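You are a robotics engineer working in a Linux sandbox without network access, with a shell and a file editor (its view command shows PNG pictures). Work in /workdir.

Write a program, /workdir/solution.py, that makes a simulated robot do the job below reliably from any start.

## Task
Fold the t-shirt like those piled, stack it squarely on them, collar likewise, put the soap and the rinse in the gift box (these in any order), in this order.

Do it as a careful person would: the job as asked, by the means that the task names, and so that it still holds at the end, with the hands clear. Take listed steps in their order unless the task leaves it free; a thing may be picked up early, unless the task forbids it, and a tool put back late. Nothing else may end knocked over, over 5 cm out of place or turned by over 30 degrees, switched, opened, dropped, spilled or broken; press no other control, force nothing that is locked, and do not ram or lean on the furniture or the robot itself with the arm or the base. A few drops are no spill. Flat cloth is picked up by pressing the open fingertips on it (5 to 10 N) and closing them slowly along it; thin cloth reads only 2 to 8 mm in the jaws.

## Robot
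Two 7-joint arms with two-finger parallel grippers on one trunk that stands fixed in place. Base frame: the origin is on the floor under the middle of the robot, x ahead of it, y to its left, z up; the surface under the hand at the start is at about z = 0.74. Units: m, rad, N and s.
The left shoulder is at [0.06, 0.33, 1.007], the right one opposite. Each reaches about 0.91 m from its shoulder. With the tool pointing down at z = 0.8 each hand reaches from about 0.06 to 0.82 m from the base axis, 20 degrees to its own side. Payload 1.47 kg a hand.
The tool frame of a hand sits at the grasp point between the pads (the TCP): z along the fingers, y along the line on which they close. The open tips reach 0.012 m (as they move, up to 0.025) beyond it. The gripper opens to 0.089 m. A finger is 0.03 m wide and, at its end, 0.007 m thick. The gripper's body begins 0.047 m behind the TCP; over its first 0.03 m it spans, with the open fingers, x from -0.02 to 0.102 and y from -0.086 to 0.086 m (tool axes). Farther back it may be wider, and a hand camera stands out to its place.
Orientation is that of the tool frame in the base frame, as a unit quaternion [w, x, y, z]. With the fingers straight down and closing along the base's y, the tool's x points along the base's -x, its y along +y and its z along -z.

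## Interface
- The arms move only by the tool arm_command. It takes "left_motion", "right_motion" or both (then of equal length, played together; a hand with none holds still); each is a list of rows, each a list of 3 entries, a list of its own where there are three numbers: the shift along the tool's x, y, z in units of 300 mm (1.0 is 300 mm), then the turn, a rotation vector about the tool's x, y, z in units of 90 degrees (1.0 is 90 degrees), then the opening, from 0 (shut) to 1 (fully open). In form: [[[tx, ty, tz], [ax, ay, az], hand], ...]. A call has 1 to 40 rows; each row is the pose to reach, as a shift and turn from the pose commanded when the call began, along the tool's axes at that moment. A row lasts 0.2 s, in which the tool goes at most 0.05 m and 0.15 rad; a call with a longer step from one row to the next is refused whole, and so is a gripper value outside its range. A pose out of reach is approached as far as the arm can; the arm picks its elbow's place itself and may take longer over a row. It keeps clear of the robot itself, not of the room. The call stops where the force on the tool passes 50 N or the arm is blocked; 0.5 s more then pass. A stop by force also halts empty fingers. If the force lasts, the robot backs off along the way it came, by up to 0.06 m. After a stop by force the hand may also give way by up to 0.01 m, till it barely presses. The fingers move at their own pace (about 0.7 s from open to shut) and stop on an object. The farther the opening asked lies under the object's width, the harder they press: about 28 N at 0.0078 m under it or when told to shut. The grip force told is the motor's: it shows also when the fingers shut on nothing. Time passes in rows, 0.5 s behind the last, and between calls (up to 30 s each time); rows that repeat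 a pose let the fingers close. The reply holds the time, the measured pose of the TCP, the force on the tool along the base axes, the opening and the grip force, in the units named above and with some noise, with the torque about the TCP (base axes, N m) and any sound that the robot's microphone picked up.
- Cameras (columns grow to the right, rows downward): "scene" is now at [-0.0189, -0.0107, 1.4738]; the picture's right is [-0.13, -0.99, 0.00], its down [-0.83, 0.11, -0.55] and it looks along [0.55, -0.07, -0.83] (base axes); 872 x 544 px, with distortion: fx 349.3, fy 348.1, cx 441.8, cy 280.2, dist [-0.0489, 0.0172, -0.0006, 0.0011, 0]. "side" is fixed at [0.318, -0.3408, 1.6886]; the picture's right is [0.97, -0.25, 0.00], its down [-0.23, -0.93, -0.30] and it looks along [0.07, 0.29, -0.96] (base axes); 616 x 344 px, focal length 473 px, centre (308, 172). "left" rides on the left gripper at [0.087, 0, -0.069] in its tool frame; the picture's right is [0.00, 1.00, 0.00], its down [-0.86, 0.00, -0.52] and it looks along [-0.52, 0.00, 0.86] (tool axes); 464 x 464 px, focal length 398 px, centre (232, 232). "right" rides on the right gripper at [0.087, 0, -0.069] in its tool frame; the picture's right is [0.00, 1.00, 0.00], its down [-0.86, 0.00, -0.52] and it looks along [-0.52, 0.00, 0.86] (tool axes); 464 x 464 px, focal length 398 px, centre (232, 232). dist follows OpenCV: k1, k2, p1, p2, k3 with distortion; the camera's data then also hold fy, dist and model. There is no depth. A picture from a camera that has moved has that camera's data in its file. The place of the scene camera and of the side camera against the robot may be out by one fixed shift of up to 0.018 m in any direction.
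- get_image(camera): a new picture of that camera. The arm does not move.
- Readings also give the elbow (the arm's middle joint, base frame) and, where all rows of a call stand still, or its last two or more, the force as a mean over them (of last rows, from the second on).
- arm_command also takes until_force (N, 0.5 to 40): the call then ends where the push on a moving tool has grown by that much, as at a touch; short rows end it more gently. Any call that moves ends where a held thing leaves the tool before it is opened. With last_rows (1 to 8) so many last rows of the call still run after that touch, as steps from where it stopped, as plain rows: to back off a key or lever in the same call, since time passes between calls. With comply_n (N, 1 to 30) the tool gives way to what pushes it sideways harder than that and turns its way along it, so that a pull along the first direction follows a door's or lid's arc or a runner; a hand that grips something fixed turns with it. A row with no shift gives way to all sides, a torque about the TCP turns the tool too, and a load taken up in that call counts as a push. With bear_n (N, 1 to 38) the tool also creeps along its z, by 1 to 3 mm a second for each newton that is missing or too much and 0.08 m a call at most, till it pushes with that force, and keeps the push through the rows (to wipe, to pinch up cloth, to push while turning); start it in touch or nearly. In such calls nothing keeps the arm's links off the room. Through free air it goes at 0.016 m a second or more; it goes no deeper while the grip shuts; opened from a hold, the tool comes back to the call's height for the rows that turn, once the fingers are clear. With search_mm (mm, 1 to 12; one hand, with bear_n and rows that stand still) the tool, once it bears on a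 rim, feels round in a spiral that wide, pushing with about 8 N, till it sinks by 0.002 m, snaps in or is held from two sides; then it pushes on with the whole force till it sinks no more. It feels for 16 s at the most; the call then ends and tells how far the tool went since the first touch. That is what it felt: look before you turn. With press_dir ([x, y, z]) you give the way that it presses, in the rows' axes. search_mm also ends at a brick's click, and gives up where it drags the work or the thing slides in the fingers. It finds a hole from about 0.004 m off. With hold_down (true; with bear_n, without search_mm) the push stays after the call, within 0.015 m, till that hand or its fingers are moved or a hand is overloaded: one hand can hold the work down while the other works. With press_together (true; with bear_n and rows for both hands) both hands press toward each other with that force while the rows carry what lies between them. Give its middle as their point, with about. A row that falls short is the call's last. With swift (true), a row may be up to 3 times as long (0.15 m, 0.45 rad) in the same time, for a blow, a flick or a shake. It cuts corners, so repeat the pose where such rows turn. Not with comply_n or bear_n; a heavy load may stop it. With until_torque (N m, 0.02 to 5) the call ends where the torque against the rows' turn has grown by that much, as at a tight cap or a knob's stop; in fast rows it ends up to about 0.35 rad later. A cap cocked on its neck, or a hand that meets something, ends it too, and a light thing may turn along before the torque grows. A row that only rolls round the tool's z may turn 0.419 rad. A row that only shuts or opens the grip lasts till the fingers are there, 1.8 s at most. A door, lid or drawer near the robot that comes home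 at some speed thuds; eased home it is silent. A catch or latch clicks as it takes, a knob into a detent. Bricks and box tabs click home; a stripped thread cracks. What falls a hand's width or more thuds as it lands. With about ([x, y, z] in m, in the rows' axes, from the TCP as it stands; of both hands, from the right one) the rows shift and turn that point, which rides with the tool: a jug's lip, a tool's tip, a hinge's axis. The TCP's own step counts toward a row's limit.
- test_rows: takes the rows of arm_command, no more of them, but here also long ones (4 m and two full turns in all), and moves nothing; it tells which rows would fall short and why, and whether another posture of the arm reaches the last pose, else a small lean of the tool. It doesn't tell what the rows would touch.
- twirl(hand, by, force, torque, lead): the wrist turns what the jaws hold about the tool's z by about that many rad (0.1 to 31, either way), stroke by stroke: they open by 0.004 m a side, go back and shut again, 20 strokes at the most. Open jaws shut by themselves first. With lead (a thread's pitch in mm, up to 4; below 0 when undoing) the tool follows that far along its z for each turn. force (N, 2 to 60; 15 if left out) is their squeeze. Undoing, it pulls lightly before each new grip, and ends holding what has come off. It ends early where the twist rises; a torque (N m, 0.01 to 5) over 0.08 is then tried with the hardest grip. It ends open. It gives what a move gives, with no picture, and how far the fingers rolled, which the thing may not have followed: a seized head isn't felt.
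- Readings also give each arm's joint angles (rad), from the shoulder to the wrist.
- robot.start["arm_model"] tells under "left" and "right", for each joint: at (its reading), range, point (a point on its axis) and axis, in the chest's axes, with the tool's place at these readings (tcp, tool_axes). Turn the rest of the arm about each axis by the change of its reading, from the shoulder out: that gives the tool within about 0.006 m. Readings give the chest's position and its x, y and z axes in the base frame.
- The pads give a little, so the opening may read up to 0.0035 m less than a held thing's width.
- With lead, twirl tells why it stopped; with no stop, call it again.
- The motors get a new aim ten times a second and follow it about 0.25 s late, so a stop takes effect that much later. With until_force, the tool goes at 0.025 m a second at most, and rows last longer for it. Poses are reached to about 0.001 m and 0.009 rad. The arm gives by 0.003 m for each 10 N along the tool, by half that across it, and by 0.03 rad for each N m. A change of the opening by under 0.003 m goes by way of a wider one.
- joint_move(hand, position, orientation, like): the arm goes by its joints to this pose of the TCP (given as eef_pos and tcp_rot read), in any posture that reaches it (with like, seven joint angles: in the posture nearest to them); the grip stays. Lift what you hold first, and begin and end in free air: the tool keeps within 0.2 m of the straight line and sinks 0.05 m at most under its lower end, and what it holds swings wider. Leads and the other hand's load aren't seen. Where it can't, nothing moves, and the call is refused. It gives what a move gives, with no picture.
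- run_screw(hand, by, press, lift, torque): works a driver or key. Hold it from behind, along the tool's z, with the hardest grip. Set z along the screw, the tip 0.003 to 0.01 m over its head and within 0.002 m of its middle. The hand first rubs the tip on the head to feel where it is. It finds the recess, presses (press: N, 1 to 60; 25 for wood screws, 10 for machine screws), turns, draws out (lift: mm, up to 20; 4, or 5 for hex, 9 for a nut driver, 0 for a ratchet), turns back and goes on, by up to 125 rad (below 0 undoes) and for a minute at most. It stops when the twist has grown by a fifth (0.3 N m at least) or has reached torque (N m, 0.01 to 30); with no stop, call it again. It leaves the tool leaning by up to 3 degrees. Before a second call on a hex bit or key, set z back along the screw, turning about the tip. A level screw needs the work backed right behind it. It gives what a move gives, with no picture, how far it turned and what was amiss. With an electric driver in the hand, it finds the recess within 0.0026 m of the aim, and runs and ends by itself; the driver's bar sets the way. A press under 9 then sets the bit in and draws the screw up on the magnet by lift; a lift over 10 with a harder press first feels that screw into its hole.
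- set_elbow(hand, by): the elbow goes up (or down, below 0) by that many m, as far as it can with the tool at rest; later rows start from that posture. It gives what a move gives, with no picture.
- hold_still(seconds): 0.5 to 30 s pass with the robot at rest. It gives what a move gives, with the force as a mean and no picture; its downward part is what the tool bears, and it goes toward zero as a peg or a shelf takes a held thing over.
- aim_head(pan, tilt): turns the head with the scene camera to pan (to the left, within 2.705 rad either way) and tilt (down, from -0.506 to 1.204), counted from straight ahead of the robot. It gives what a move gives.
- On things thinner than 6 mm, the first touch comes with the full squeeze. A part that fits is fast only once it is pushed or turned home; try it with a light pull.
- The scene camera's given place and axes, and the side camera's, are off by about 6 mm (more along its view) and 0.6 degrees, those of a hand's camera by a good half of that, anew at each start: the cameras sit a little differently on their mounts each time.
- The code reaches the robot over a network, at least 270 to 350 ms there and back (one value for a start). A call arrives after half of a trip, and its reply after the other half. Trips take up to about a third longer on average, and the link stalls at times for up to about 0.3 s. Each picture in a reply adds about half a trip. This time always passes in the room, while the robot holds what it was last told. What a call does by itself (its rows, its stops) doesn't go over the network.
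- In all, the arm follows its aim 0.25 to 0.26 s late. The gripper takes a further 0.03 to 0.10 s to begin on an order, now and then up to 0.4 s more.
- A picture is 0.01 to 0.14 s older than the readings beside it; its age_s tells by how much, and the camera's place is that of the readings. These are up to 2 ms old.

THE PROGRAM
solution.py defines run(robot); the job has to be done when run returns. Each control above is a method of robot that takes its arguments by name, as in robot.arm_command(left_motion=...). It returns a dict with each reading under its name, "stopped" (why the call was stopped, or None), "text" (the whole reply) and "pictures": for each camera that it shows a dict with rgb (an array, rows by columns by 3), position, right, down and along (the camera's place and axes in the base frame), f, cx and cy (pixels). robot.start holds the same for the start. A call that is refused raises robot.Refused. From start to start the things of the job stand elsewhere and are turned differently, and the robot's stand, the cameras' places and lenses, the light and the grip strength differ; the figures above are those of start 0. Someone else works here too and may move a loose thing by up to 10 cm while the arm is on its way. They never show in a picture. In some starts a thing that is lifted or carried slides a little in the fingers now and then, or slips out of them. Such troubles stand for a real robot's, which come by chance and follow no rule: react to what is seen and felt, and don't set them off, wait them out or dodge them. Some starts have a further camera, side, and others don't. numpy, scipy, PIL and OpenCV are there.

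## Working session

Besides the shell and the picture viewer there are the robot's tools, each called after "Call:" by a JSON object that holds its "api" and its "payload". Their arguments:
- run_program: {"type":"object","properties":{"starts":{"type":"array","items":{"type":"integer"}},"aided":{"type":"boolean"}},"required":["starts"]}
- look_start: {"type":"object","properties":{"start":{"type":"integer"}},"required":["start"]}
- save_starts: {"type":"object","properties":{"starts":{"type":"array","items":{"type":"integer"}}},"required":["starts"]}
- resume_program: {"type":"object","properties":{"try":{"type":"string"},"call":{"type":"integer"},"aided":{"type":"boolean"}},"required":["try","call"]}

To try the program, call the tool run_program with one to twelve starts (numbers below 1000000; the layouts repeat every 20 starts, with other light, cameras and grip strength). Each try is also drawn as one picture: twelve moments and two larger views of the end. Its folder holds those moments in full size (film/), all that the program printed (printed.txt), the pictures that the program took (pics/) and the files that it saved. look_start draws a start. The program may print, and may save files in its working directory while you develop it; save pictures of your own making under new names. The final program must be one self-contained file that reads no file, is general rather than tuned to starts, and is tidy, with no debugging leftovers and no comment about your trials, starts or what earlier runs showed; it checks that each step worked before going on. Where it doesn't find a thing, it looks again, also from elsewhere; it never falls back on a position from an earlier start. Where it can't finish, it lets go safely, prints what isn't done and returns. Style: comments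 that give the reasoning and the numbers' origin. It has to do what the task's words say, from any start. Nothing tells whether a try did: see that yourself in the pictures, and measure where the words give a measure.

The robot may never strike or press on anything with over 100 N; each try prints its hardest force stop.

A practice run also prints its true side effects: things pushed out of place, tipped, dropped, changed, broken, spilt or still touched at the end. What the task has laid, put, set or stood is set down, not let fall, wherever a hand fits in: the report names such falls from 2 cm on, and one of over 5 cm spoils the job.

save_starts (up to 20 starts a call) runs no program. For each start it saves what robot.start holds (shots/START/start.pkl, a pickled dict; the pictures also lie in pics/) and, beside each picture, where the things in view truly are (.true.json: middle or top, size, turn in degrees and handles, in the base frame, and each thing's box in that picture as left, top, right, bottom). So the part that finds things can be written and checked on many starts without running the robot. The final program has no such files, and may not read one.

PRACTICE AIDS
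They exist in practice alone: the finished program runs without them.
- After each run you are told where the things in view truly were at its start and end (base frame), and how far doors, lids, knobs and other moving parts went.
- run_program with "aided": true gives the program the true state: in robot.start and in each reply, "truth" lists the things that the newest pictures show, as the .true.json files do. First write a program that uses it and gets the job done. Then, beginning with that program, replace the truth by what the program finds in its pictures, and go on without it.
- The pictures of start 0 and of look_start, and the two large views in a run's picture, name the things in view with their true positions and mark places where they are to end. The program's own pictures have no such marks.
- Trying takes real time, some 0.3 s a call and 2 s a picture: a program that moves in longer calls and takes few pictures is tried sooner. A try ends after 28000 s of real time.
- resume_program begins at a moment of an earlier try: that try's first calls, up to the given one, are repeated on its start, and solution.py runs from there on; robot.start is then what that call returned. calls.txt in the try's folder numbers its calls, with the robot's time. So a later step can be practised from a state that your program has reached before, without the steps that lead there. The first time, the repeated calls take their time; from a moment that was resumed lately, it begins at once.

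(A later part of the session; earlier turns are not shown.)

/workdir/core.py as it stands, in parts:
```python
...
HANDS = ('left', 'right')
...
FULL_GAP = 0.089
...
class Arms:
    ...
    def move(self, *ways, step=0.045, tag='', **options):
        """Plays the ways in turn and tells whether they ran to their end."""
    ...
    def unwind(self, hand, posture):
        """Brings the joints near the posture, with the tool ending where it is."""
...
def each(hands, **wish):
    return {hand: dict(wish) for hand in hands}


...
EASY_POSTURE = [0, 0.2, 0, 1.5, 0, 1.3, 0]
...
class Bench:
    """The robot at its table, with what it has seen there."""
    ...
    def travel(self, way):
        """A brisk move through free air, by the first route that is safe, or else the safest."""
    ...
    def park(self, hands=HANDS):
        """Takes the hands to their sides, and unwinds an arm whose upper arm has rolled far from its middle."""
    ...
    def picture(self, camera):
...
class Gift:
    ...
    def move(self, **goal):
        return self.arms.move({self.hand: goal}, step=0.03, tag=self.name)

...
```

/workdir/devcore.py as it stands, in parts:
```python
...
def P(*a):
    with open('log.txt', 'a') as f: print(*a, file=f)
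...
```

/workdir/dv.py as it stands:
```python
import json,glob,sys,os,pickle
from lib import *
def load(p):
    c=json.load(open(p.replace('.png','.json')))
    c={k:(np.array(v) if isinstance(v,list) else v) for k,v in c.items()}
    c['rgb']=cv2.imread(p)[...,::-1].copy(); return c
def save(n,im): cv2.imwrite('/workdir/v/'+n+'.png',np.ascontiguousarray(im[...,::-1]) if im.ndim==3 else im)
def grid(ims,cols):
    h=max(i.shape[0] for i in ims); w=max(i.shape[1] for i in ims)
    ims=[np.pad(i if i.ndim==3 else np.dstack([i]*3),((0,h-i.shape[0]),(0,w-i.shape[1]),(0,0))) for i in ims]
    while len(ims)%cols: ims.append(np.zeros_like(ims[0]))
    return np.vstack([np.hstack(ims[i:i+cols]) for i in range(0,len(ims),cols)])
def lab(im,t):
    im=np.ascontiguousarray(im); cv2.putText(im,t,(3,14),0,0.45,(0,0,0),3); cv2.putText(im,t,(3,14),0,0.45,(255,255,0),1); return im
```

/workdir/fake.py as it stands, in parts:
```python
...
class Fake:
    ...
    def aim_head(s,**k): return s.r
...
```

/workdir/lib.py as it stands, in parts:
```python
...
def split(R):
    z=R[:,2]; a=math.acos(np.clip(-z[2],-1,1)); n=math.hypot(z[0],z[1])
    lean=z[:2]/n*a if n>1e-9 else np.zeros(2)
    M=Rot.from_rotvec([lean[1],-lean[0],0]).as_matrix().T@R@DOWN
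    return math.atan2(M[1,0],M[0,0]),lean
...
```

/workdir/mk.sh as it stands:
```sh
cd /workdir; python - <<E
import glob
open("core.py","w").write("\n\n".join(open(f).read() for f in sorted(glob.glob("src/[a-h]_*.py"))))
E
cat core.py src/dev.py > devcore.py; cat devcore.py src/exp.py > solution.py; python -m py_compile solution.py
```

```bash
cd /workdir; cat lays.py folds.py lg.sh sheet.py; python lays.py '016_*' 2>&1 | cut -c1-220; python folds.py 016 2>&1 | cut -c1-220
```

```text
import sys,re,glob
for d in sorted(glob.glob(f'runs/{sys.argv[1]}')):
    o=[];v=None
    for l in open(d+'/log.txt'):
        if l.startswith('view'): v=int(l.split()[1])
        if l.startswith('fit'): m=re.search(r',(-?1),misfit (\S*)\)',l); o.append(f"| {v}:{'B' if m[1]=='1' else 'F'}{m[2][1:4]}")
        if l.startswith('hem guesses'): o.append('/'.join(x[1:4] for x in re.findall(r'misfit (\S*)\)',l)))
        for k,c in (('hem [','H'),('tips','T'),('shoulders','S'),('flat','FLAT')):
            if l.startswith(k): o.append(c)
        if '] give up' in l: o.append('slip')
        if '] release' in l and o and o[-1] in 'HTS': o.append('miss')
    print(d[-3:],' '.join(o))
import sys,re,glob,ast
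for d in sorted(glob.glob(f'runs/{sys.argv[1]}_start*')):
    L=open(d+'/log.txt').read().replace('np.float64','').replace('array','').split('\n'); out=[]; cur=None
    for i,l in enumerate(L):
        if l.startswith('packet') and len(sys.argv)<3: break
        if l.startswith('rims'): rims=l[5:]
        if l.startswith('fold plan'): cur=[re.sub(r'\s+',' ',re.sub(r'(\.\d{3})\d+',r'\1',rims)) if rims else 'HALF','x%.1f'%float(l.split()[4]),'c'+l.split()[2]]; rims=None
        if cur and '] pinch' in l: cur.append(' '.join(f'{h}:z{z} l{float(a):.2f},{float(b):.2f} g{float(g)*1000:.1f}' for h,z,a,b,g in re.findall(r'([lr]):\[[^,]*, [^,]*, ([^]]*)\] y=\S* l=\[([^,]*), ([^]]*)\] g=(\S*)',l) if float(z)<0.9).replace('z0.','z'))
        if cur and l.startswith(('side','half')):
            u=ast.literal_eval(L[i+1].split('u: ')[1]); 
            print(d[-3:],' '.join(cur),'|',' '.join('%d:%d'%tuple(u[v]) for v in (-0.24,-0.12,0,0.06,0.11)) if l.startswith('side') else ''); cur=None
grep -vE "\] look|^view|\] over|\] travel" /workdir/runs/$1/log.txt | sed 's/np.float64//g; s/array//g; s/, /,/g; s/ e=[0-9.]*//g; s/l=\[-*0.0,-*0.0\] //g; s/l:\[0.5,0.42,1.0\][^r]*r:/r:/; s/r:\[0.5,-0.42,1.0\].*//; s/^c=[0-9.-]*\[ *[0-9]*s /[/' | grep -v "^   >" | cut -c1-${2:-200}
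import sys
from dv import *
run=sys.argv[1]; starts=sys.argv[2].split(','); S=int(sys.argv[3]) if len(sys.argv)>3 else 230; sel=sys.argv[4] if len(sys.argv)>4 else ':'
rows=[]
for s in starts:
    fs=eval('sorted(glob.glob(f"runs/{run}_start{s}/view*.png"))['+sel+']')
    rows.append([lab(cv2.resize(cv2.imread(f)[30:-30,30:-30,::-1],(S,S),interpolation=cv2.INTER_AREA),s+':'+f[-6:-4]) for f in fs])
n=max(map(len,rows)); z=np.zeros((S,S,3),np.uint8)
save('a',grid([im for r in rows for im in r+[z]*(n-len(r))],n))
420 | 0:F.81 .53 T | 1:B.45 .15/.15 H | 2:B.02 FLAT | 7:F.69 .49 | 8:F.70 .37/.40 | 9:F.51 .31/.36 T | 10:F.56 .35/.38 T | 11:B.43 .32/.32 T | 12:F.53 .30/.42 T | 13:B.52 .34/.34 T | 14:B.22 .07/.07/.07 H | 15:B.02 FLAT
422 | 0:F.82 .53 T | 1:F.39 .09/.09 H | 2:B.07 FLAT | 7:F.69 .48 | 8:F.75 .48/.48 | 9:F.72 .43/.46 T | 10:B.66 .37/.37 T T T | 11:B.33 .06/.06 H | 12:B.03 FLAT
423 | 0:F.82 .53 T | 1:B.49 .27/.27 H | 2:B.05 FLAT | 6:F.67 .46 | 7:B.74 .45/.45 | 8:F.68 .36/.40 T T T T miss | 9:F.63 .34/.34 T | 10:F.35 .23/.32 T | 11:B.26 .37/.30/.30 T | 12:F.44 .32/.39 T | 13:B.49 .38/.38 T | 14:
425 | 0:F.81 .53 T | 1:B.42 .14/.14 H | 2:B.02 FLAT | 6:F.70 .48 slip | 7:B.81 .50 | 8:F.62 .37/.52 | 9:B.65 .39/.58 T | 10:B.67 .39/.39 T | 11:F.54 .37/.39 T | 12:F.40 .31/.37 T | 13:F.40 .30 T | 14:B.48 .32/.32 T | 15:
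426 | 0:F.82 .54 T | 1:F.47 .20/.20 H | 2:B.04 FLAT | 6:F.69 .49 | 7:F.69 .38/.39 | 8:B.68 .43/.47 T | 9:F.73 .45/.46 | 10:F.70 .32/.46 | 11:F.60 .26/.26 H | 12:B.65 .41 T | 13:F.45 .36/.41 T | 14:B.28 .08/.08/.08 H | 15
428 | 0:F.82 .54 T | 1:F.41 .11/.11 H | 2:B.07 FLAT | 6:F.73 .51 | 7:F.72 .51/.54 | 8:B.67 .33/.33 T | 9:B.59 .40/.45 T | 10:B.26 .30/.30/.39 T | 11:B.41 .27/.27 H | 12:F.23 .28/.23 H T | 13:B.41 .33/.34 T | 14:F.36 .13/
429 | 0:F.82 .53 T | 1:B.46 .10/.10 H | 2:B.02 FLAT | 7:F.65 .48 | 8:F.65 .43/.49 | 9:F.57 .31/.40 T | 10:F.66 .34/.34 T | 11:B.54 .32/.32 T | 12:B.48 .37/.37 T | 13:B.40 .32/.32 T | 14:B.39 .26/.39 T T | 15:B.40 .29/.32
430 | 0:F.81 .53 T | 1:B.43 .08/.08 H | 2:B.02 FLAT | 7:F.66 .47 | 8:F.64 .47/.47 | 9:B.70 .35/.36 T T | 10:B.61 .37/.37 T | 11:F.33 .08/.08 H | 12:B.02 FLAT
432 | 0:F.82 .54 T | 1:F.40 .10/.10 H | 2:B.01 FLAT | 6:F.69 .48 | 7:F.76 .49/.56 | 8:F.61 .35/.45 T | 9:F.38 .30/.30 H | 10:F.25 .61/.25 T | 11:B.49 .34/.40 T | 12:F.50 .31/.34 T | 13:F.28 .09/.09/.09 H | 14:B.02 FLAT
435 | 0:F.82 .54 T | 1:B.46 .21/.21 H | 2:B.01 FLAT | 8:F.74 .52 | 9:B.59 .40/.46 slip | 10:B.78 .52 | 11:B.74 .42/.54 T | 12:B.60 .37/.42 T | 13:B.26 .40/.36/.36 T | 14:F.18 .22/.22/.39 H | 15:B.41 .28 T | 16:F.27 .33/.
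436 | 0:B.82 .54 T | 1:F.38 .08/.08 H | 2:B.02 FLAT | 7:F.65 .47 slip | 8:F.83 .56 | 9:F.83 .56 | 10:F.54 .41/.42 | 11:F.59 .29/.29 H | 12:F.19 .17/.17 H T | 13:B.32 .28/.39 T | 14:F.37 .30/.30 H | 15:F.08 .08/.08 H T T 
439 | 0:F.82 .54 T | 1:F.38 .07/.07 H | 2:B.02 FLAT | 7:F.72 .48 | 8:F.74 .49/.55 | 9:B.66 .28/.28 H | 10:F.70 .38 | 11:B.66 .38/.40 | 12:B.60 .38/.40 T | 13:B.58 .38/.39 T | 14:B.75 .44/.47 | 15:B.58 .37/.38 | 16:B.66 .
420 [-0.158 -0.243] [-0.199 0.02 ] 0.094 x2.0 c3.16 l:z747 l0.00,-0.30 g6.2 r:z743 l0.00,0.04 g2.4 | -97:147 -96:156 -87:217 -105:245 -112:184
420 [ 0.156 -0.239] [0.244 0.049] 0.099 x4.0 c5.33 l:z742 l-0.00,-0.00 g4.3 r:z747 l0.36,-0.06 g3.2 | -77:99 -81:99 -82:92 -113:90 -115:88
420 None [-0.116 0.075] 0.089 x20.0 c20.06 r:z745 l-0.00,0.05 g2.8 | -79:99 -76:105 -60:106 -41:106 -59:106
420 HALF x0.0 c0.48 l:z744 l0.05,-0.06 g5.8 r:z743 l0.05,0.05 g3.6 | 
422 [-0.163 -0.243] [-0.198 0.048] 0.094 x20.0 c20.04 r:z753 l0.00,0.04 g3.4 | -122:152 -101:149 -90:181 -89:205 -91:123
422 [-0.122 -0.236] None 0.094 x30.0 c30.12 r:z745 l0.01,0.05 g3.3 | -58:152 -87:147 -92:181 -91:203 -91:123
422 [ 0.171 -0.239] [0.209 0.043] 0.099 x2.0 c3.54 l:z742 l0.00,-0.06 g4.2 r:z747 l0.36,-0.06 g3.3 | -64:80 -84:95 -83:91 -83:99 -84:94
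422 HALF x0.0 c1.55 l:z745 l0.05,-0.00 g4.0 r:z745 l0.04,0.06 g6.8 | 
423 [-0.159 -0.238] [-0.201 0.034] 0.094 x1.0 c2.6 l:z747 l0.36,0.02 g3.1 r:z744 l0.06,0.05 g8.0 | -89:146 -78:150 -70:172 -67:202 -66:158
423 [ 0.159 -0.234] [0.201 0.072] 0.099 x3.0 c5.08 l:z743 l0.05,-0.05 g3.1 r:z748 l0.04,0.36 g4.2 | -66:100 -67:107 -72:102 -75:91 -78:80
423 HALF x0.0 c0.61 l:z745 l0.05,-0.00 g4.2 r:z744 l0.06,0.06 g6.4 | 
425 [-0.155 -0.245] [-0.221 0.014] 0.094 x0.0 c0.99 l:z745 l0.24,0.05 g3.5 r:z744 l-0.00,0.04 g3.2 | -75:164 -78:163 -77:209 -79:225 -81:179
425 [ 0.158 -0.238] [0.23 0.042] 0.099 x0.0 c7.03 l:z743 l0.12,-0.04 g2.7 r:z748 l0.36,-0.03 g4.3 | -73:87 -80:91 -79:89 -77:90 -76:86
425 HALF x0.0 c0.96 l:z745 l0.05,0.06 g7.4 r:z745 l0.05,0.12 g5.9 | 
426 [-0.155 -0.243] [-0.196 0.053] 0.094 x1.0 c2.41 l:z747 l0.37,0.06 g3.5 r:z744 l0.00,0.04 g4.9 | -90:134 -91:148 -86:194 -82:210 -79:134
426 [ 0.15 -0.247] [0.224 0.039] 0.099 x3.0 c5.04 l:z743 l0.06,-0.04 g3.1 r:z747 l0.36,-0.03 g3.3 | -62:86 -77:82 -87:83 -92:86 -91:85
426 HALF x0.0 c0.52 l:z745 l0.05,-0.06 g6.1 r:z745 l0.05,0.00 g6.5 | 
428 [-0.158 -0.245] [-0.203 0.067] 0.094 x0.0 c1.39 l:z747 l0.37,0.04 g3.6 r:z743 l0.12,0.05 g3.5 | -87:133 -86:144 -81:189 -76:202 -70:102
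428 [ 0.153 -0.248] [0.212 0.037] 0.099 x1.0 c2.09 l:z743 l-0.00,-0.05 g3.6 r:z745 l0.29,-0.06 g3.3 | -67:77 -78:88 -84:83 -84:86 -84:82
428 HALF x0.0 c0.46 l:z744 l0.06,-0.01 g3.2 r:z745 l0.05,0.07 g7.3 | 
429 [-0.16 -0.233] [-0.202 0.02 ] 0.094 x20.0 c20.04 r:z75 l0.00,0.05 g4.6 | -135:159 -106:162 -84:206 -87:203 -87:171
429 [-0.151 -0.201] None 0.094 x30.0 c30.03 r:z744 l0.01,0.05 g3.2 | -70:160 -89:161 -92:205 -90:200 -88:168
429 [ 0.159 -0.238] [0.216 0.024] 0.099 x2.0 c3.62 l:z742 l0.00,-0.06 g4.1 r:z747 l0.36,-0.04 g3.3 | -75:91 -87:95 -85:95 -83:100 -78:108
429 HALF x0.0 c1.11 l:z744 l0.05,0.00 g5.1 r:z745 l0.05,0.06 g6.3 | 
430 [-0.158 -0.241] [-0.196 0.02 ] 0.094 x2.0 c5.46 l:z749 l0.00,-0.37 g6.0 r:z742 l0.01,0.05 g2.5 | -109:143 -110:151 -94:198 -107:189 -115:159
430 [ 0.159 -0.233] [0.206 0.021] 0.094 x0.0 c0.83 l:z744 l0.00,-0.05 g3.1 r:z745 l0.23,-0.05 g3.7 | -94:70 -103:79 -107:80 -126:84 -133:89
430 None [-0.135 0.082] 0.103 x20.0 c20.04 r:z744 l0.00,0.05 g2.3 | -97:71 -100:82 -86:83 -83:87 -85:88
430 HALF x0.0 c0.67 l:z745 l0.04,-0.06 g6.8 r:z744 l0.05,-0.00 g4.6 | 
432 [-0.16 -0.239] [-0.199 0.045] 0.094 x2.0 c3.12 l:z746 l0.31,0.05 g3.2 r:z744 l0.06,0.04 g4.2 | -102:134 -87:145 -85:215 -85:223 -80:140
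432 [ 0.158 -0.238] [0.24 0.044] 0.099 x5.0 c6.48 l:z743 l-0.00,-0.12 g3.6 r:z747 l0.36,-0.05 g2.7 | -68:94 -62:99 -71:94 -74:96 -78:96
432 HALF x0.0 c0.61 l:z744 l0.05,-0.01 g5.9 r:z744 l0.05,0.06 g6.8 | 
435 [-0.159 -0.244] [-0.168 0.014] 0.094 x2.0 c3.37 l:z747 l0.01,-0.30 g6.2 r:z743 l0.00,0.04 g3.6 | -73:143 -88:154 -142:198 -141:196 -130:166
435 None [-0.141 0.02 ] 0.094 x20.0 c20.05 r:z745 l-0.00,0.05 g5.0 | -86:143 -76:154 -54:196 -76:196 -78:168
435 [ 0.16 -0.24] [0.202 0.008] 0.099 x0.0 c1.09 l:z744 l-0.00,-0.05 g3.1 r:z746 l0.29,-0.06 g3.4 | -60:97 -68:91 -103:85 -120:92 -109:99
435 None [-0.122 0.064] 0.089 x20.0 c20.05 r:z744 l-0.00,0.05 g3.8 | -61:96 -65:96 -93:94 -80:99 -56:104
435 HALF x0.0 c0.46 l:z744 l0.05,-0.06 g4.1 r:z743 l0.05,0.05 g4.1 | 
436 [-0.156 -0.245] [-0.212 0.027] 0.094 x20.0 c20.05 r:z743 l0.00,0.04 g5.5 | -125:157 -94:158 -82:214 -86:240 -88:164
436 [-0.145 -0.199] None 0.094 x30.0 c30.27 r:z743 l0.06,0.05 g3.7 | -80:156 -95:159 -89:213 -89:241 -89:163
436 [ 0.164 -0.243] [0.23 0.031] 0.099 x20.0 c24.12 l:z743 l-0.11,-0.04 g2.6 | -75:115 -91:101 -90:88 -89:87 -92:90
436 HALF x0.0 c1.25 l:z745 l0.06,-0.06 g4.5 r:z744 l0.04,0.00 g5.0 | 
439 [-0.158 -0.239] [-0.192 0.056] 0.094 x2.0 c3.2 l:z747 l0.00,-0.30 g3.9 r:z742 l0.00,0.05 g3.2 | -96:136 -97:147 -94:206 -121:229 -101:149
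439 None [-0.119 0.037] 0.094 x20.0 c20.05 r:z744 l-0.00,0.05 g3.3 | -99:137 -94:148 -79:207 -72:228 -74:148
439 [ 0.16 -0.24] [0.229 0.049] 0.099 x2.0 c4.9 l:z743 l0.06,-0.05 g3.4 r:z747 l0.02,0.36 g3.4 | -73:81 -77:93 -74:92 -73:95 -79:92
439 HALF x0.0 c0.55 l:z745 l0.04,-0.06 g7.0 r:z745 l0.05,0.06 g4.1 | 
```

```bash
cd /workdir; grep -l "leant" runs/*/log.txt | head -30; grep -h "leant" runs/016_start422/log.txt | head -3; ls runs/016_start422 | head -30
```

```text
runs/010_start247/log.txt
runs/011_start297/log.txt
runs/012_start350/log.txt
runs/013_start390/log.txt
runs/016_start422/log.txt
runs/016_start429/log.txt
runs/016_start430/log.txt
   > the left forearm leant on something, up to 6 N
   > the left forearm leant on something, up to 7 N
   > the left forearm leant on something, up to 22 N
calls.txt
film
film.png
log.txt
pics
printed.txt
solution.py
view00.pkl
view00.png
view01.pkl
view01.png
view02.pkl
view02.png
view03.pkl
view03.png
view04.pkl
view04.png
view05.pkl
view05.png
view06.pkl
view06.png
view07.pkl
view07.png
view08.pkl
view08.png
view09.pkl
view09.png
view10.pkl
view10.png
view11.pkl
```

```bash
cd /workdir; for r in 010_start247 011_start297 012_start350 013_start390 016_start422 016_start429 016_start430; do echo == $r; grep -n -B3 "leant" runs/$r/log.txt | head -8 | cut -c1-260; done
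```

```text
== 010_start247
165-c=0.02[ 1383s t=330.3] lay  l:[0.385, -0.24, 0.752] y=3.07 l=[0.13, -0.08] g=0.0062 F=[-0.1, -1.0, 4.0] e=0.12 r:[0.667, -0.24, 0.752] y=3.42 l=[0.0, 0.0] g=0.0055 F=[-0.6, 0.6, -0.2] e=0.01
166-c=-0.02[ 1454s t=333.9] release  l:[0.385, -0.24, 0.872] y=3.07 l=[0.13, -0.08] g=0.0402 F=[-0.5, -0.1, -0.1] e=0.11 r:[0.667, -0.24, 0.872] y=3.42 l=[0.0, 0.0] g=0.0396 F=[-0.9, -0.1, 1.0] e=0.01
167-c=-0.02[ 1458s t=337.6] travel  l:[0.5, 0.42, 1.0] y=3.14 l=[0.0, 0.0] g=0.0889 F=[1.5, 0.7, -1.1] e=0.20 r:[0.5, -0.42, 1.0] y=3.14 l=[0.0, 0.0] g=0.0888 F=[-0.6, -0.2, 0.7] e=0.00
168:   > the left forearm leant on something, up to 11 N
== 011_start297
285-   > stops so far: 3, the hardest at 74 N
286-   > stopped in row 9 (left hand): the force on the tool passed its limit at 74 N (the readings are from after the stop) (hand on the other arm); the commanded pose is now the measured one
287-c=-0.01[ 1601s t=489.7] travel STOP SHORT l:[0.34, -0.174, 0.914] y=2.79 l=[-0.16, -0.27] g=0.0794 F=[-1.3, -3.4, -1.3] e=0.03 r:[0.504, -0.157, 0.932] y=3.10 l=[0.09, 0.07] g=0.0887 F=[0.7, -5.0, -1.7] e=0.00
288:   > the left wrist leant on something, up to 210 N
--
291-   > stopped in row 3 (left hand): the force on the tool passed its limit at 169 N (the readings are from after the stop) (hand on the other arm); the commanded pose is now the measured one
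292-c=-0.02[ 1602s t=491.2] travel STOP SHORT l:[0.296, -0.171, 0.863] y=2.70 l=[-0.18, -0.07] g=0.0844 F=[-25.1, -10.9, -10.5] e=0.04 r:[0.504, -0.157, 0.932] y=3.10 l=[0.09, 0.07] g=0.0887 F=[-3.8, 22.7, -3.4] e=0.05
293-   > left hand out of reach, approached as far as the arm can: row 2 (row 2: the arm would meet the other arm; short by 0.065 m and 0.175 rad)
== 012_start350
133-c=0.06[  723s t=269.6] sweep  l:[0.751, -0.035, 0.791] y=4.73 l=[0.24, -0.38] g=0.0277 F=[0.3, 0.4, -0.6] e=0.07 r:[0.769, -0.159, 0.791] y=1.59 l=[0.14, -0.04] g=0.0281 F=[0.5, -0.6, 0.1] e=0.06
134-c=0.06[  725s t=271.5] travel  l:[0.737, -0.028, 0.855] y=4.73 l=[0.24, -0.38] g=0.0277 F=[0.0, 0.0, 0.4] e=0.08 r:[0.754, -0.163, 0.855] y=1.59 l=[0.14, -0.04] g=0.0281 F=[0.3, -0.2, -0.4] e=0.07
135-c=0.07[  727s t=274.7] travel  l:[0.5, 0.42, 1.0] y=3.14 l=[0.0, 0.0] g=0.0888 F=[-0.4, -0.2, 0.7] e=0.15 r:[0.5, -0.42, 1.0] y=3.14 l=[0.0, 0.0] g=0.0890 F=[-0.2, -0.2, 0.1] e=0.13
136:   > the left forearm leant on something, up to 9 N
== 013_start390
284-c=0.03[ 1734s t=586.3] travel  l:[0.278, -0.239, 0.785] y=3.09 l=[0.0, 0.0] g=0.0273 F=[-0.5, 0.2, 0.4] e=0.11 r:[0.553, -0.246, 0.935] y=4.83 l=[0.0, 0.0] g=0.0276 F=[0.3, 0.4, -0.6] e=0.00
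285-c=0.04[ 1735s t=587.9] travel  l:[0.272, -0.223, 0.855] y=3.09 l=[0.0, 0.0] g=0.0273 F=[0.0, -0.1, -0.6] e=0.11 r:[0.553, -0.246, 0.935] y=4.83 l=[0.0, 0.0] g=0.0276 F=[0.4, 0.5, 0.4] e=0.01
286-c=0.04[ 1736s t=590.9] travel  l:[0.5, 0.42, 1.0] y=3.14 l=[0.0, 0.0] g=0.0890 F=[-0.5, 0.6, -0.7] e=0.21 r:[0.5, -0.42, 1.0] y=3.14 l=[0.0, 0.0] g=0.0890 F=[-0.1, 0.4, -0.2] e=0.01
287:   > the left forearm leant on something, up to 5 N
== 016_start422
177-c=0.54[  964s t=338.7] travel  l:[0.5, 0.42, 1.0] y=3.14 l=[0.0, 0.0] g=0.0884 F=[0.0, 0.1, -0.1] e=0.01 r:[0.5, -0.42, 1.0] y=3.14 l=[0.0, 0.0] g=0.0889 F=[-0.1, -0.7, 0.5] e=0.00
178-c=0.13[  967s t=341.6] travel  l:[0.511, -0.13, 1.194] y=3.14 l=[0.59, -0.05] g=0.0884 F=[1.2, 0.2, 1.8] e=0.08 r:[0.5, -0.42, 1.0] y=3.14 l=[0.0, 0.0] g=0.0889 F=[-0.2, -0.8, 0.4] e=0.00
179-c=0.13[  970s t=344.8] travel  l:[0.5, 0.42, 1.0] y=3.14 l=[0.0, 0.0] g=0.0884 F=[-0.2, -0.4, 0.4] e=0.23 r:[0.5, -0.42, 1.0] y=3.14 l=[0.0, 0.0] g=0.0889 F=[-0.7, 0.4, -0.8] e=0.00
180:   > the left forearm leant on something, up to 6 N
--
261-c=0.13[ 1682s t=528.5] sweep  l:[0.787, -0.01, 0.785] y=1.57 l=[0.41, -0.19] g=0.0280 F=[-1.2, -0.5, -0.9] e=0.12 r:[0.787, -0.294, 0.785] y=1.57 l=[0.13, -0.07] g=0.0278 F=[0.5, 1.0, 0.2] e=0.02
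262-c=0.13[ 1683s t=530.7] travel  l:[0.771, -0.002, 0.855] y=1.57 l=[0.41, -0.19] g=0.0280 F=[-0.8, -0.5, 0.9] e=0.14 r:[0.77, -0.295, 0.855] y=1.57 l=[0.13, -0.07] g=0.0278 F=[0.7, 0.1, 0.4] e=0.02
263-c=0.14[ 1685s t=532.9] travel  l:[0.5, 0.42, 1.0] y=3.14 l=[0.0, 0.0] g=0.0890 F=[-0.6, -1.5, 0.2] e=0.22 r:[0.5, -0.42, 1.0] y=3.14 l=[0.0, 0.0] g=0.0885 F=[1.0, -0.2, 0.2] e=0.02
== 016_start429
139-c=0.07[  773s t=264.5] sweep  l:[0.793, -0.081, 0.791] y=4.71 l=[0.52, -0.29] g=0.0280 F=[0.4, 0.3, -0.2] e=0.06 r:[0.81, -0.214, 0.791] y=1.57 l=[0.3, 0.05] g=0.0280 F=[0.4, 0.5, -0.3] e=0.04
140-c=0.07[  779s t=265.9] travel  l:[0.779, -0.073, 0.855] y=4.71 l=[0.52, -0.29] g=0.0280 F=[0.8, -0.1, 0.1] e=0.07 r:[0.794, -0.217, 0.855] y=1.57 l=[0.3, 0.05] g=0.0280 F=[-0.8, 0.0, 0.8] e=0.04
141-c=0.08[  780s t=268.4] travel  l:[0.5, 0.42, 1.0] y=3.14 l=[0.0, 0.0] g=0.0888 F=[0.1, -0.6, -0.5] e=0.17 r:[0.5, -0.42, 1.0] y=3.14 l=[0.0, 0.0] g=0.0886 F=[-0.8, -0.1, -0.4] e=0.02
142:   > the left forearm leant on something, up to 5 N
== 016_start430
147-c=0.04[  794s t=282.6] sweep  l:[0.745, -0.058, 0.791] y=4.66 l=[0.39, -0.22] g=0.0280 F=[0.4, 0.6, -0.1] e=0.07 r:[0.726, -0.184, 0.791] y=1.51 l=[0.0, 0.0] g=0.0285 F=[1.1, 0.3, -0.8] e=0.07
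148-c=0.05[  797s t=284.6] travel  l:[0.731, -0.05, 0.855] y=4.66 l=[0.39, -0.22] g=0.0280 F=[-0.7, -0.6, -0.2] e=0.07 r:[0.711, -0.187, 0.855] y=1.51 l=[0.0, 0.0] g=0.0285 F=[0.1, -0.3, -0.2] e=0.06
149-c=0.06[  800s t=287.8] travel  l:[0.5, 0.42, 1.0] y=3.14 l=[0.0, 0.0] g=0.0888 F=[-0.2, 0.6, 0.0] e=0.13 r:[0.5, -0.42, 1.0] y=3.14 l=[0.0, 0.0] g=0.0888 F=[-0.4, -0.5, -1.0] e=0.05
150:   > the left forearm leant on something, up to 8 N
```

```bash
cd /workdir; ls shots | head -30 | tr '\n' ' '; ls shots/2 shots/2/pics; cat shots/2/pics/*scene.true.json | python -c "
import json,sys
d=json.load(sys.stdin)
for t in (d if isinstance(d,list) else d.get('things',d)): print(str(t)[:260])
"
```

```text
0 1 10 11 12 13 14 15 16 17 18 19 2 3 4 5 6 7 8 9 shots/2:
T.pkl
pics
start.pkl

shots/2/pics:
000_left.json
000_left.png
000_left.true.json
000_right.json
000_right.png
000_right.true.json
000_scene.json
000_scene.png
000_scene.true.json
000_side.json
000_side.png
000_side.true.json
{'name': 'tie-dyed t-shirt', 'centre': [0.555, -0.084, 0.772], 'corners': [[0.456, -0.04, 0.742], [0.626, -0.184, 0.744], [0.656, -0.135, 0.744], [0.507, 0.033, 0.748]], 'top_z': 0.851, 'own_corners': [[0.634, -0.08, 0.741], [0.562, -0.088, 0.741], [0.506, 0.0
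{'name': 'soap', 'centre': [0.631, -0.292, 0.758], 'size': [0.04, 0.062, 0.024], 'yaw': 132.0, 'tilt': 9, 'foot_top_z': [0.74, 0.775], 'box': [424, 219, 458, 246]}
{'name': 'gift box', 'top': [0.43, -0.394, 0.753], 'size': [0.119, 0.144], 'yaw': -89.0}
{'name': 'rinse', 'centre': [0.665, -0.432, 0.785], 'size': [0.036, 0.036, 0.073], 'yaw': -140.0, 'tilt': 0, 'foot_top_z': [0.749, 0.822], 'box': [485, 180, 503, 213]}
{'name': 'folded stock shirt', 'centre': [0.525, 0.205, 0.801], 'size': [0.189, 0.229, 0.021], 'yaw': -87.0, 'tilt': 0, 'foot_top_z': [0.79, 0.811], 'box': [133, 281, 257, 408]}
{'name': 'folded stock shirt', 'centre': [0.524, 0.199, 0.78], 'size': [0.189, 0.229, 0.021], 'yaw': -86.0, 'tilt': 0, 'foot_top_z': [0.77, 0.791], 'box': [159, 287, 265, 412]}
{'name': 'folded stock shirt', 'centre': [0.536, 0.206, 0.759], 'size': [0.189, 0.229, 0.021], 'yaw': -89.0, 'tilt': 0, 'foot_top_z': [0.747, 0.771], 'box': [155, 295, 262, 416]}
{'name': 'market board', 'centre': [0.529, 0.204, 0.744], 'size': [0.235, 0.29, 0.009], 'yaw': -87.0, 'tilt': 0, 'foot_top_z': [0.74, 0.749], 'box': [134, 272, 291, 452]}
{'name': 'gift box', 'centre': [0.43, -0.394, 0.766], 'size': [0.125, 0.15, 0.035], 'yaw': -89.0, 'tilt': 0, 'foot_top_z': [0.749, 0.784], 'box': [483, 243, 580, 329]}
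{'name': 'gift board', 'centre': [0.5, -0.392, 0.744], 'size': [0.15, 0.33, 0.009], 'yaw': -89.0, 'tilt': 0, 'foot_top_z': [0.74, 0.749], 'box': [446, 206, 587, 343]}
```

Call:
{"api": "look_start", "payload": {"start": 2}}

```text
t: 0.0
left_eef_pos: [0.4611, -0.0392, 0.9824]
left_tcp_rot: [0.0, 0.0, 1.0, 0.0]
left_contact_force: [-0.5, 0.0, -0.5]
left_moment: [-0.04, 0.01, 0.01]
left_finger_gap: 0.0888
left_finger_force: 0.1
left_joint angles: [0.642, 0.244, 0.113, 1.691, -0.03, 1.206, -2.377]
left_elbow: [0.1532, 0.2533, 1.2816]
right_eef_pos: [0.3778, -0.4936, 1.1124]
right_tcp_rot: [0.001, 0.0, 1.0, 0.0]
right_contact_force: [0.3, 0.2, 0.4]
right_moment: [0.01, 0.0, 0.0]
right_finger_gap: 0.0891
right_finger_force: 0.0
right_joint angles: [-1.129, -0.464, 0.487, 2.007, 0.211, 1.552, 2.45]
right_elbow: [0.0439, -0.2372, 1.2886]
chest position: [-0.0001, 0.0003, 1.0069]
chest axes: [[1.0, 0.0, 0.0], [0.0, 1.0, 0.0], [0.0, 0.0, 1.0]]
head pan, tilt: [-0.401, 0.906]
pictures: runs/017_start2/pics/000_scene.png, runs/017_start2/pics/000_right.png, runs/017_start2/pics/000_left.png, runs/017_start2/pics/000_side.png
```

View /workdir/runs/016_start422/film.png

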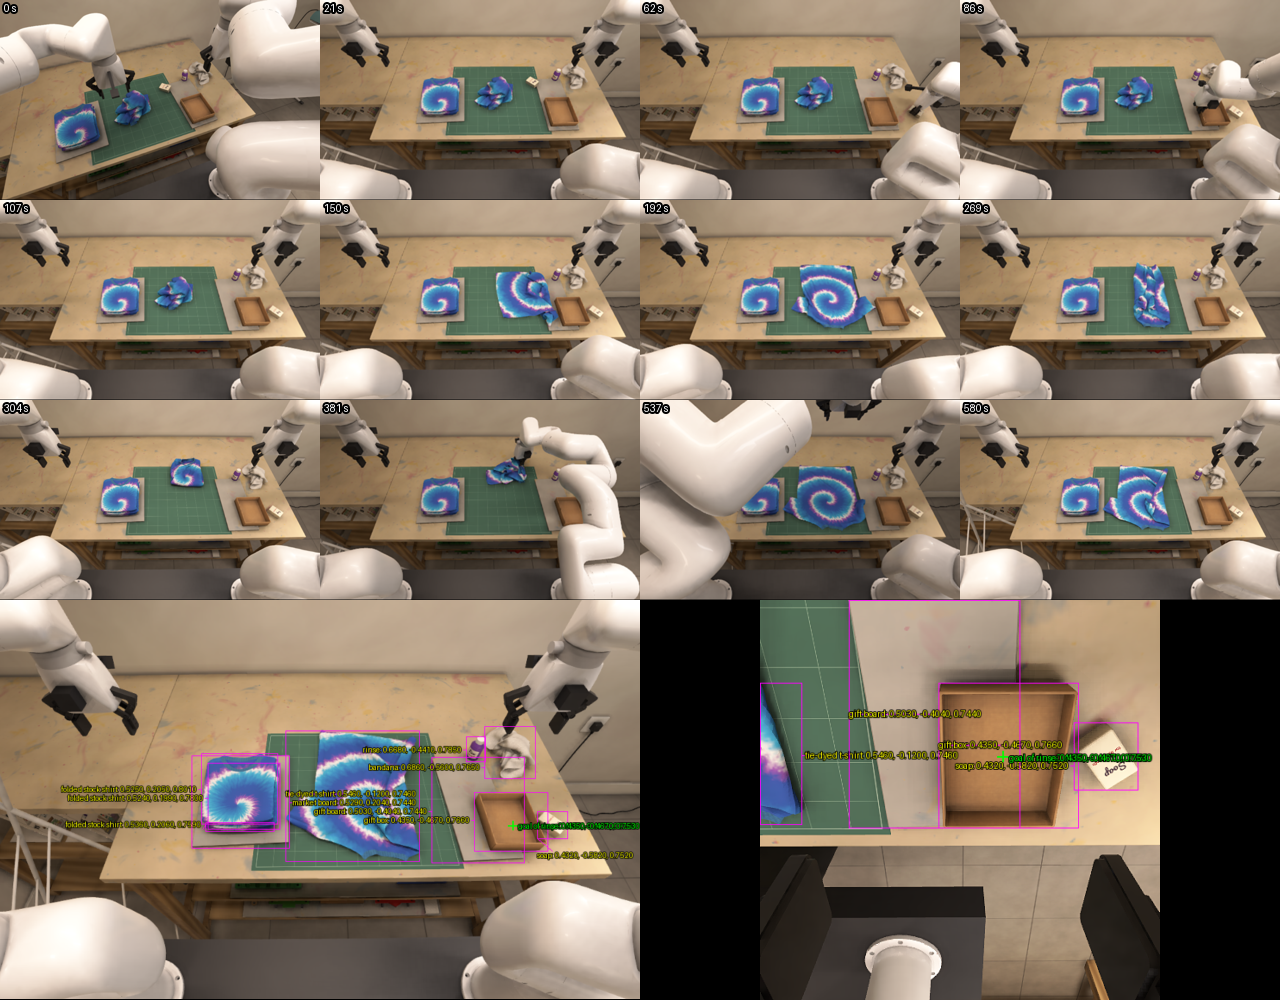

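```bash
cd /workdir; cat > src/exp.py <<'E'
def run(robot):
    b = Bench(robot); a = b.arms
    a.move(each(HANDS, z=1.05, yaw=math.pi))
    b.park()
    def el(tag):
        L = a.reply
        P(tag, 'L', L['left_elbow'], L['left_joint angles'], 'R', L['right_elbow'], L['right_joint angles'], [l for l in L['text'].split('\n') if 'leant' in l])
    el('parked')
    for pan in (1.3, -1.3):
        robot.aim_head(pan=pan, tilt=0.75)
        cam = b.picture('scene'); cv2.imwrite(f'side{int(pan>0)}.png', cam['rgb'][..., ::-1]); pickle.dump(cam, open(f'side{int(pan>0)}.pkl', 'wb'))
    robot.aim_head(pan=0, tilt=0.95)
    if N not in (2, 10): return
    goal = dict(p=[0.511, -0.13, 1.194], yaw=math.pi, lean=(0.59, -0.05))
    for mode in range(3):
        b.travel({'left': goal}); el(f'mode {mode} there')
        if mode == 0:
            s0 = a.state['left'].copy(); s1 = np.array([0.5, 0.42, 1.0, math.pi, 0, 0, FULL_GAP])
            for s in np.linspace(s0, s1, 6)[1:4]:
                a.move({'left': dict(p=s[:3], yaw=s[3], lean=s[4:6])}, step=0.075, swift=True); el(f'  at {s[:3].round(2)}')
            a.unwind('left', EASY_POSTURE); el('  unwound')
        if mode == 1:
            t = a.reply['t']
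            a.state['left'][:6] = [0.5, 0.42, 1.0, math.pi, 0, 0]
            a.unwind('left', EASY_POSTURE); el(f'  direct {a.reply["t"]-t:.1f}')
        if mode == 2:
            t = a.reply['t']
            a.reply = robot.set_elbow(hand='left', by=0.2); el(f'  set_elbow {a.reply["t"]-t:.1f}')
            a.move({'left': dict(p=[0.5, 0.2, 1.05], lean=(0, 0))}, step=0.075, swift=True); el('  mid')
            t = a.reply['t']
            a.reply = robot.set_elbow(hand='left', by=0.2); el(f'  set_elbow {a.reply["t"]-t:.1f}')
        b.park(); el('  parked')
E
sh mk.sh
```

```text
(no output)
```

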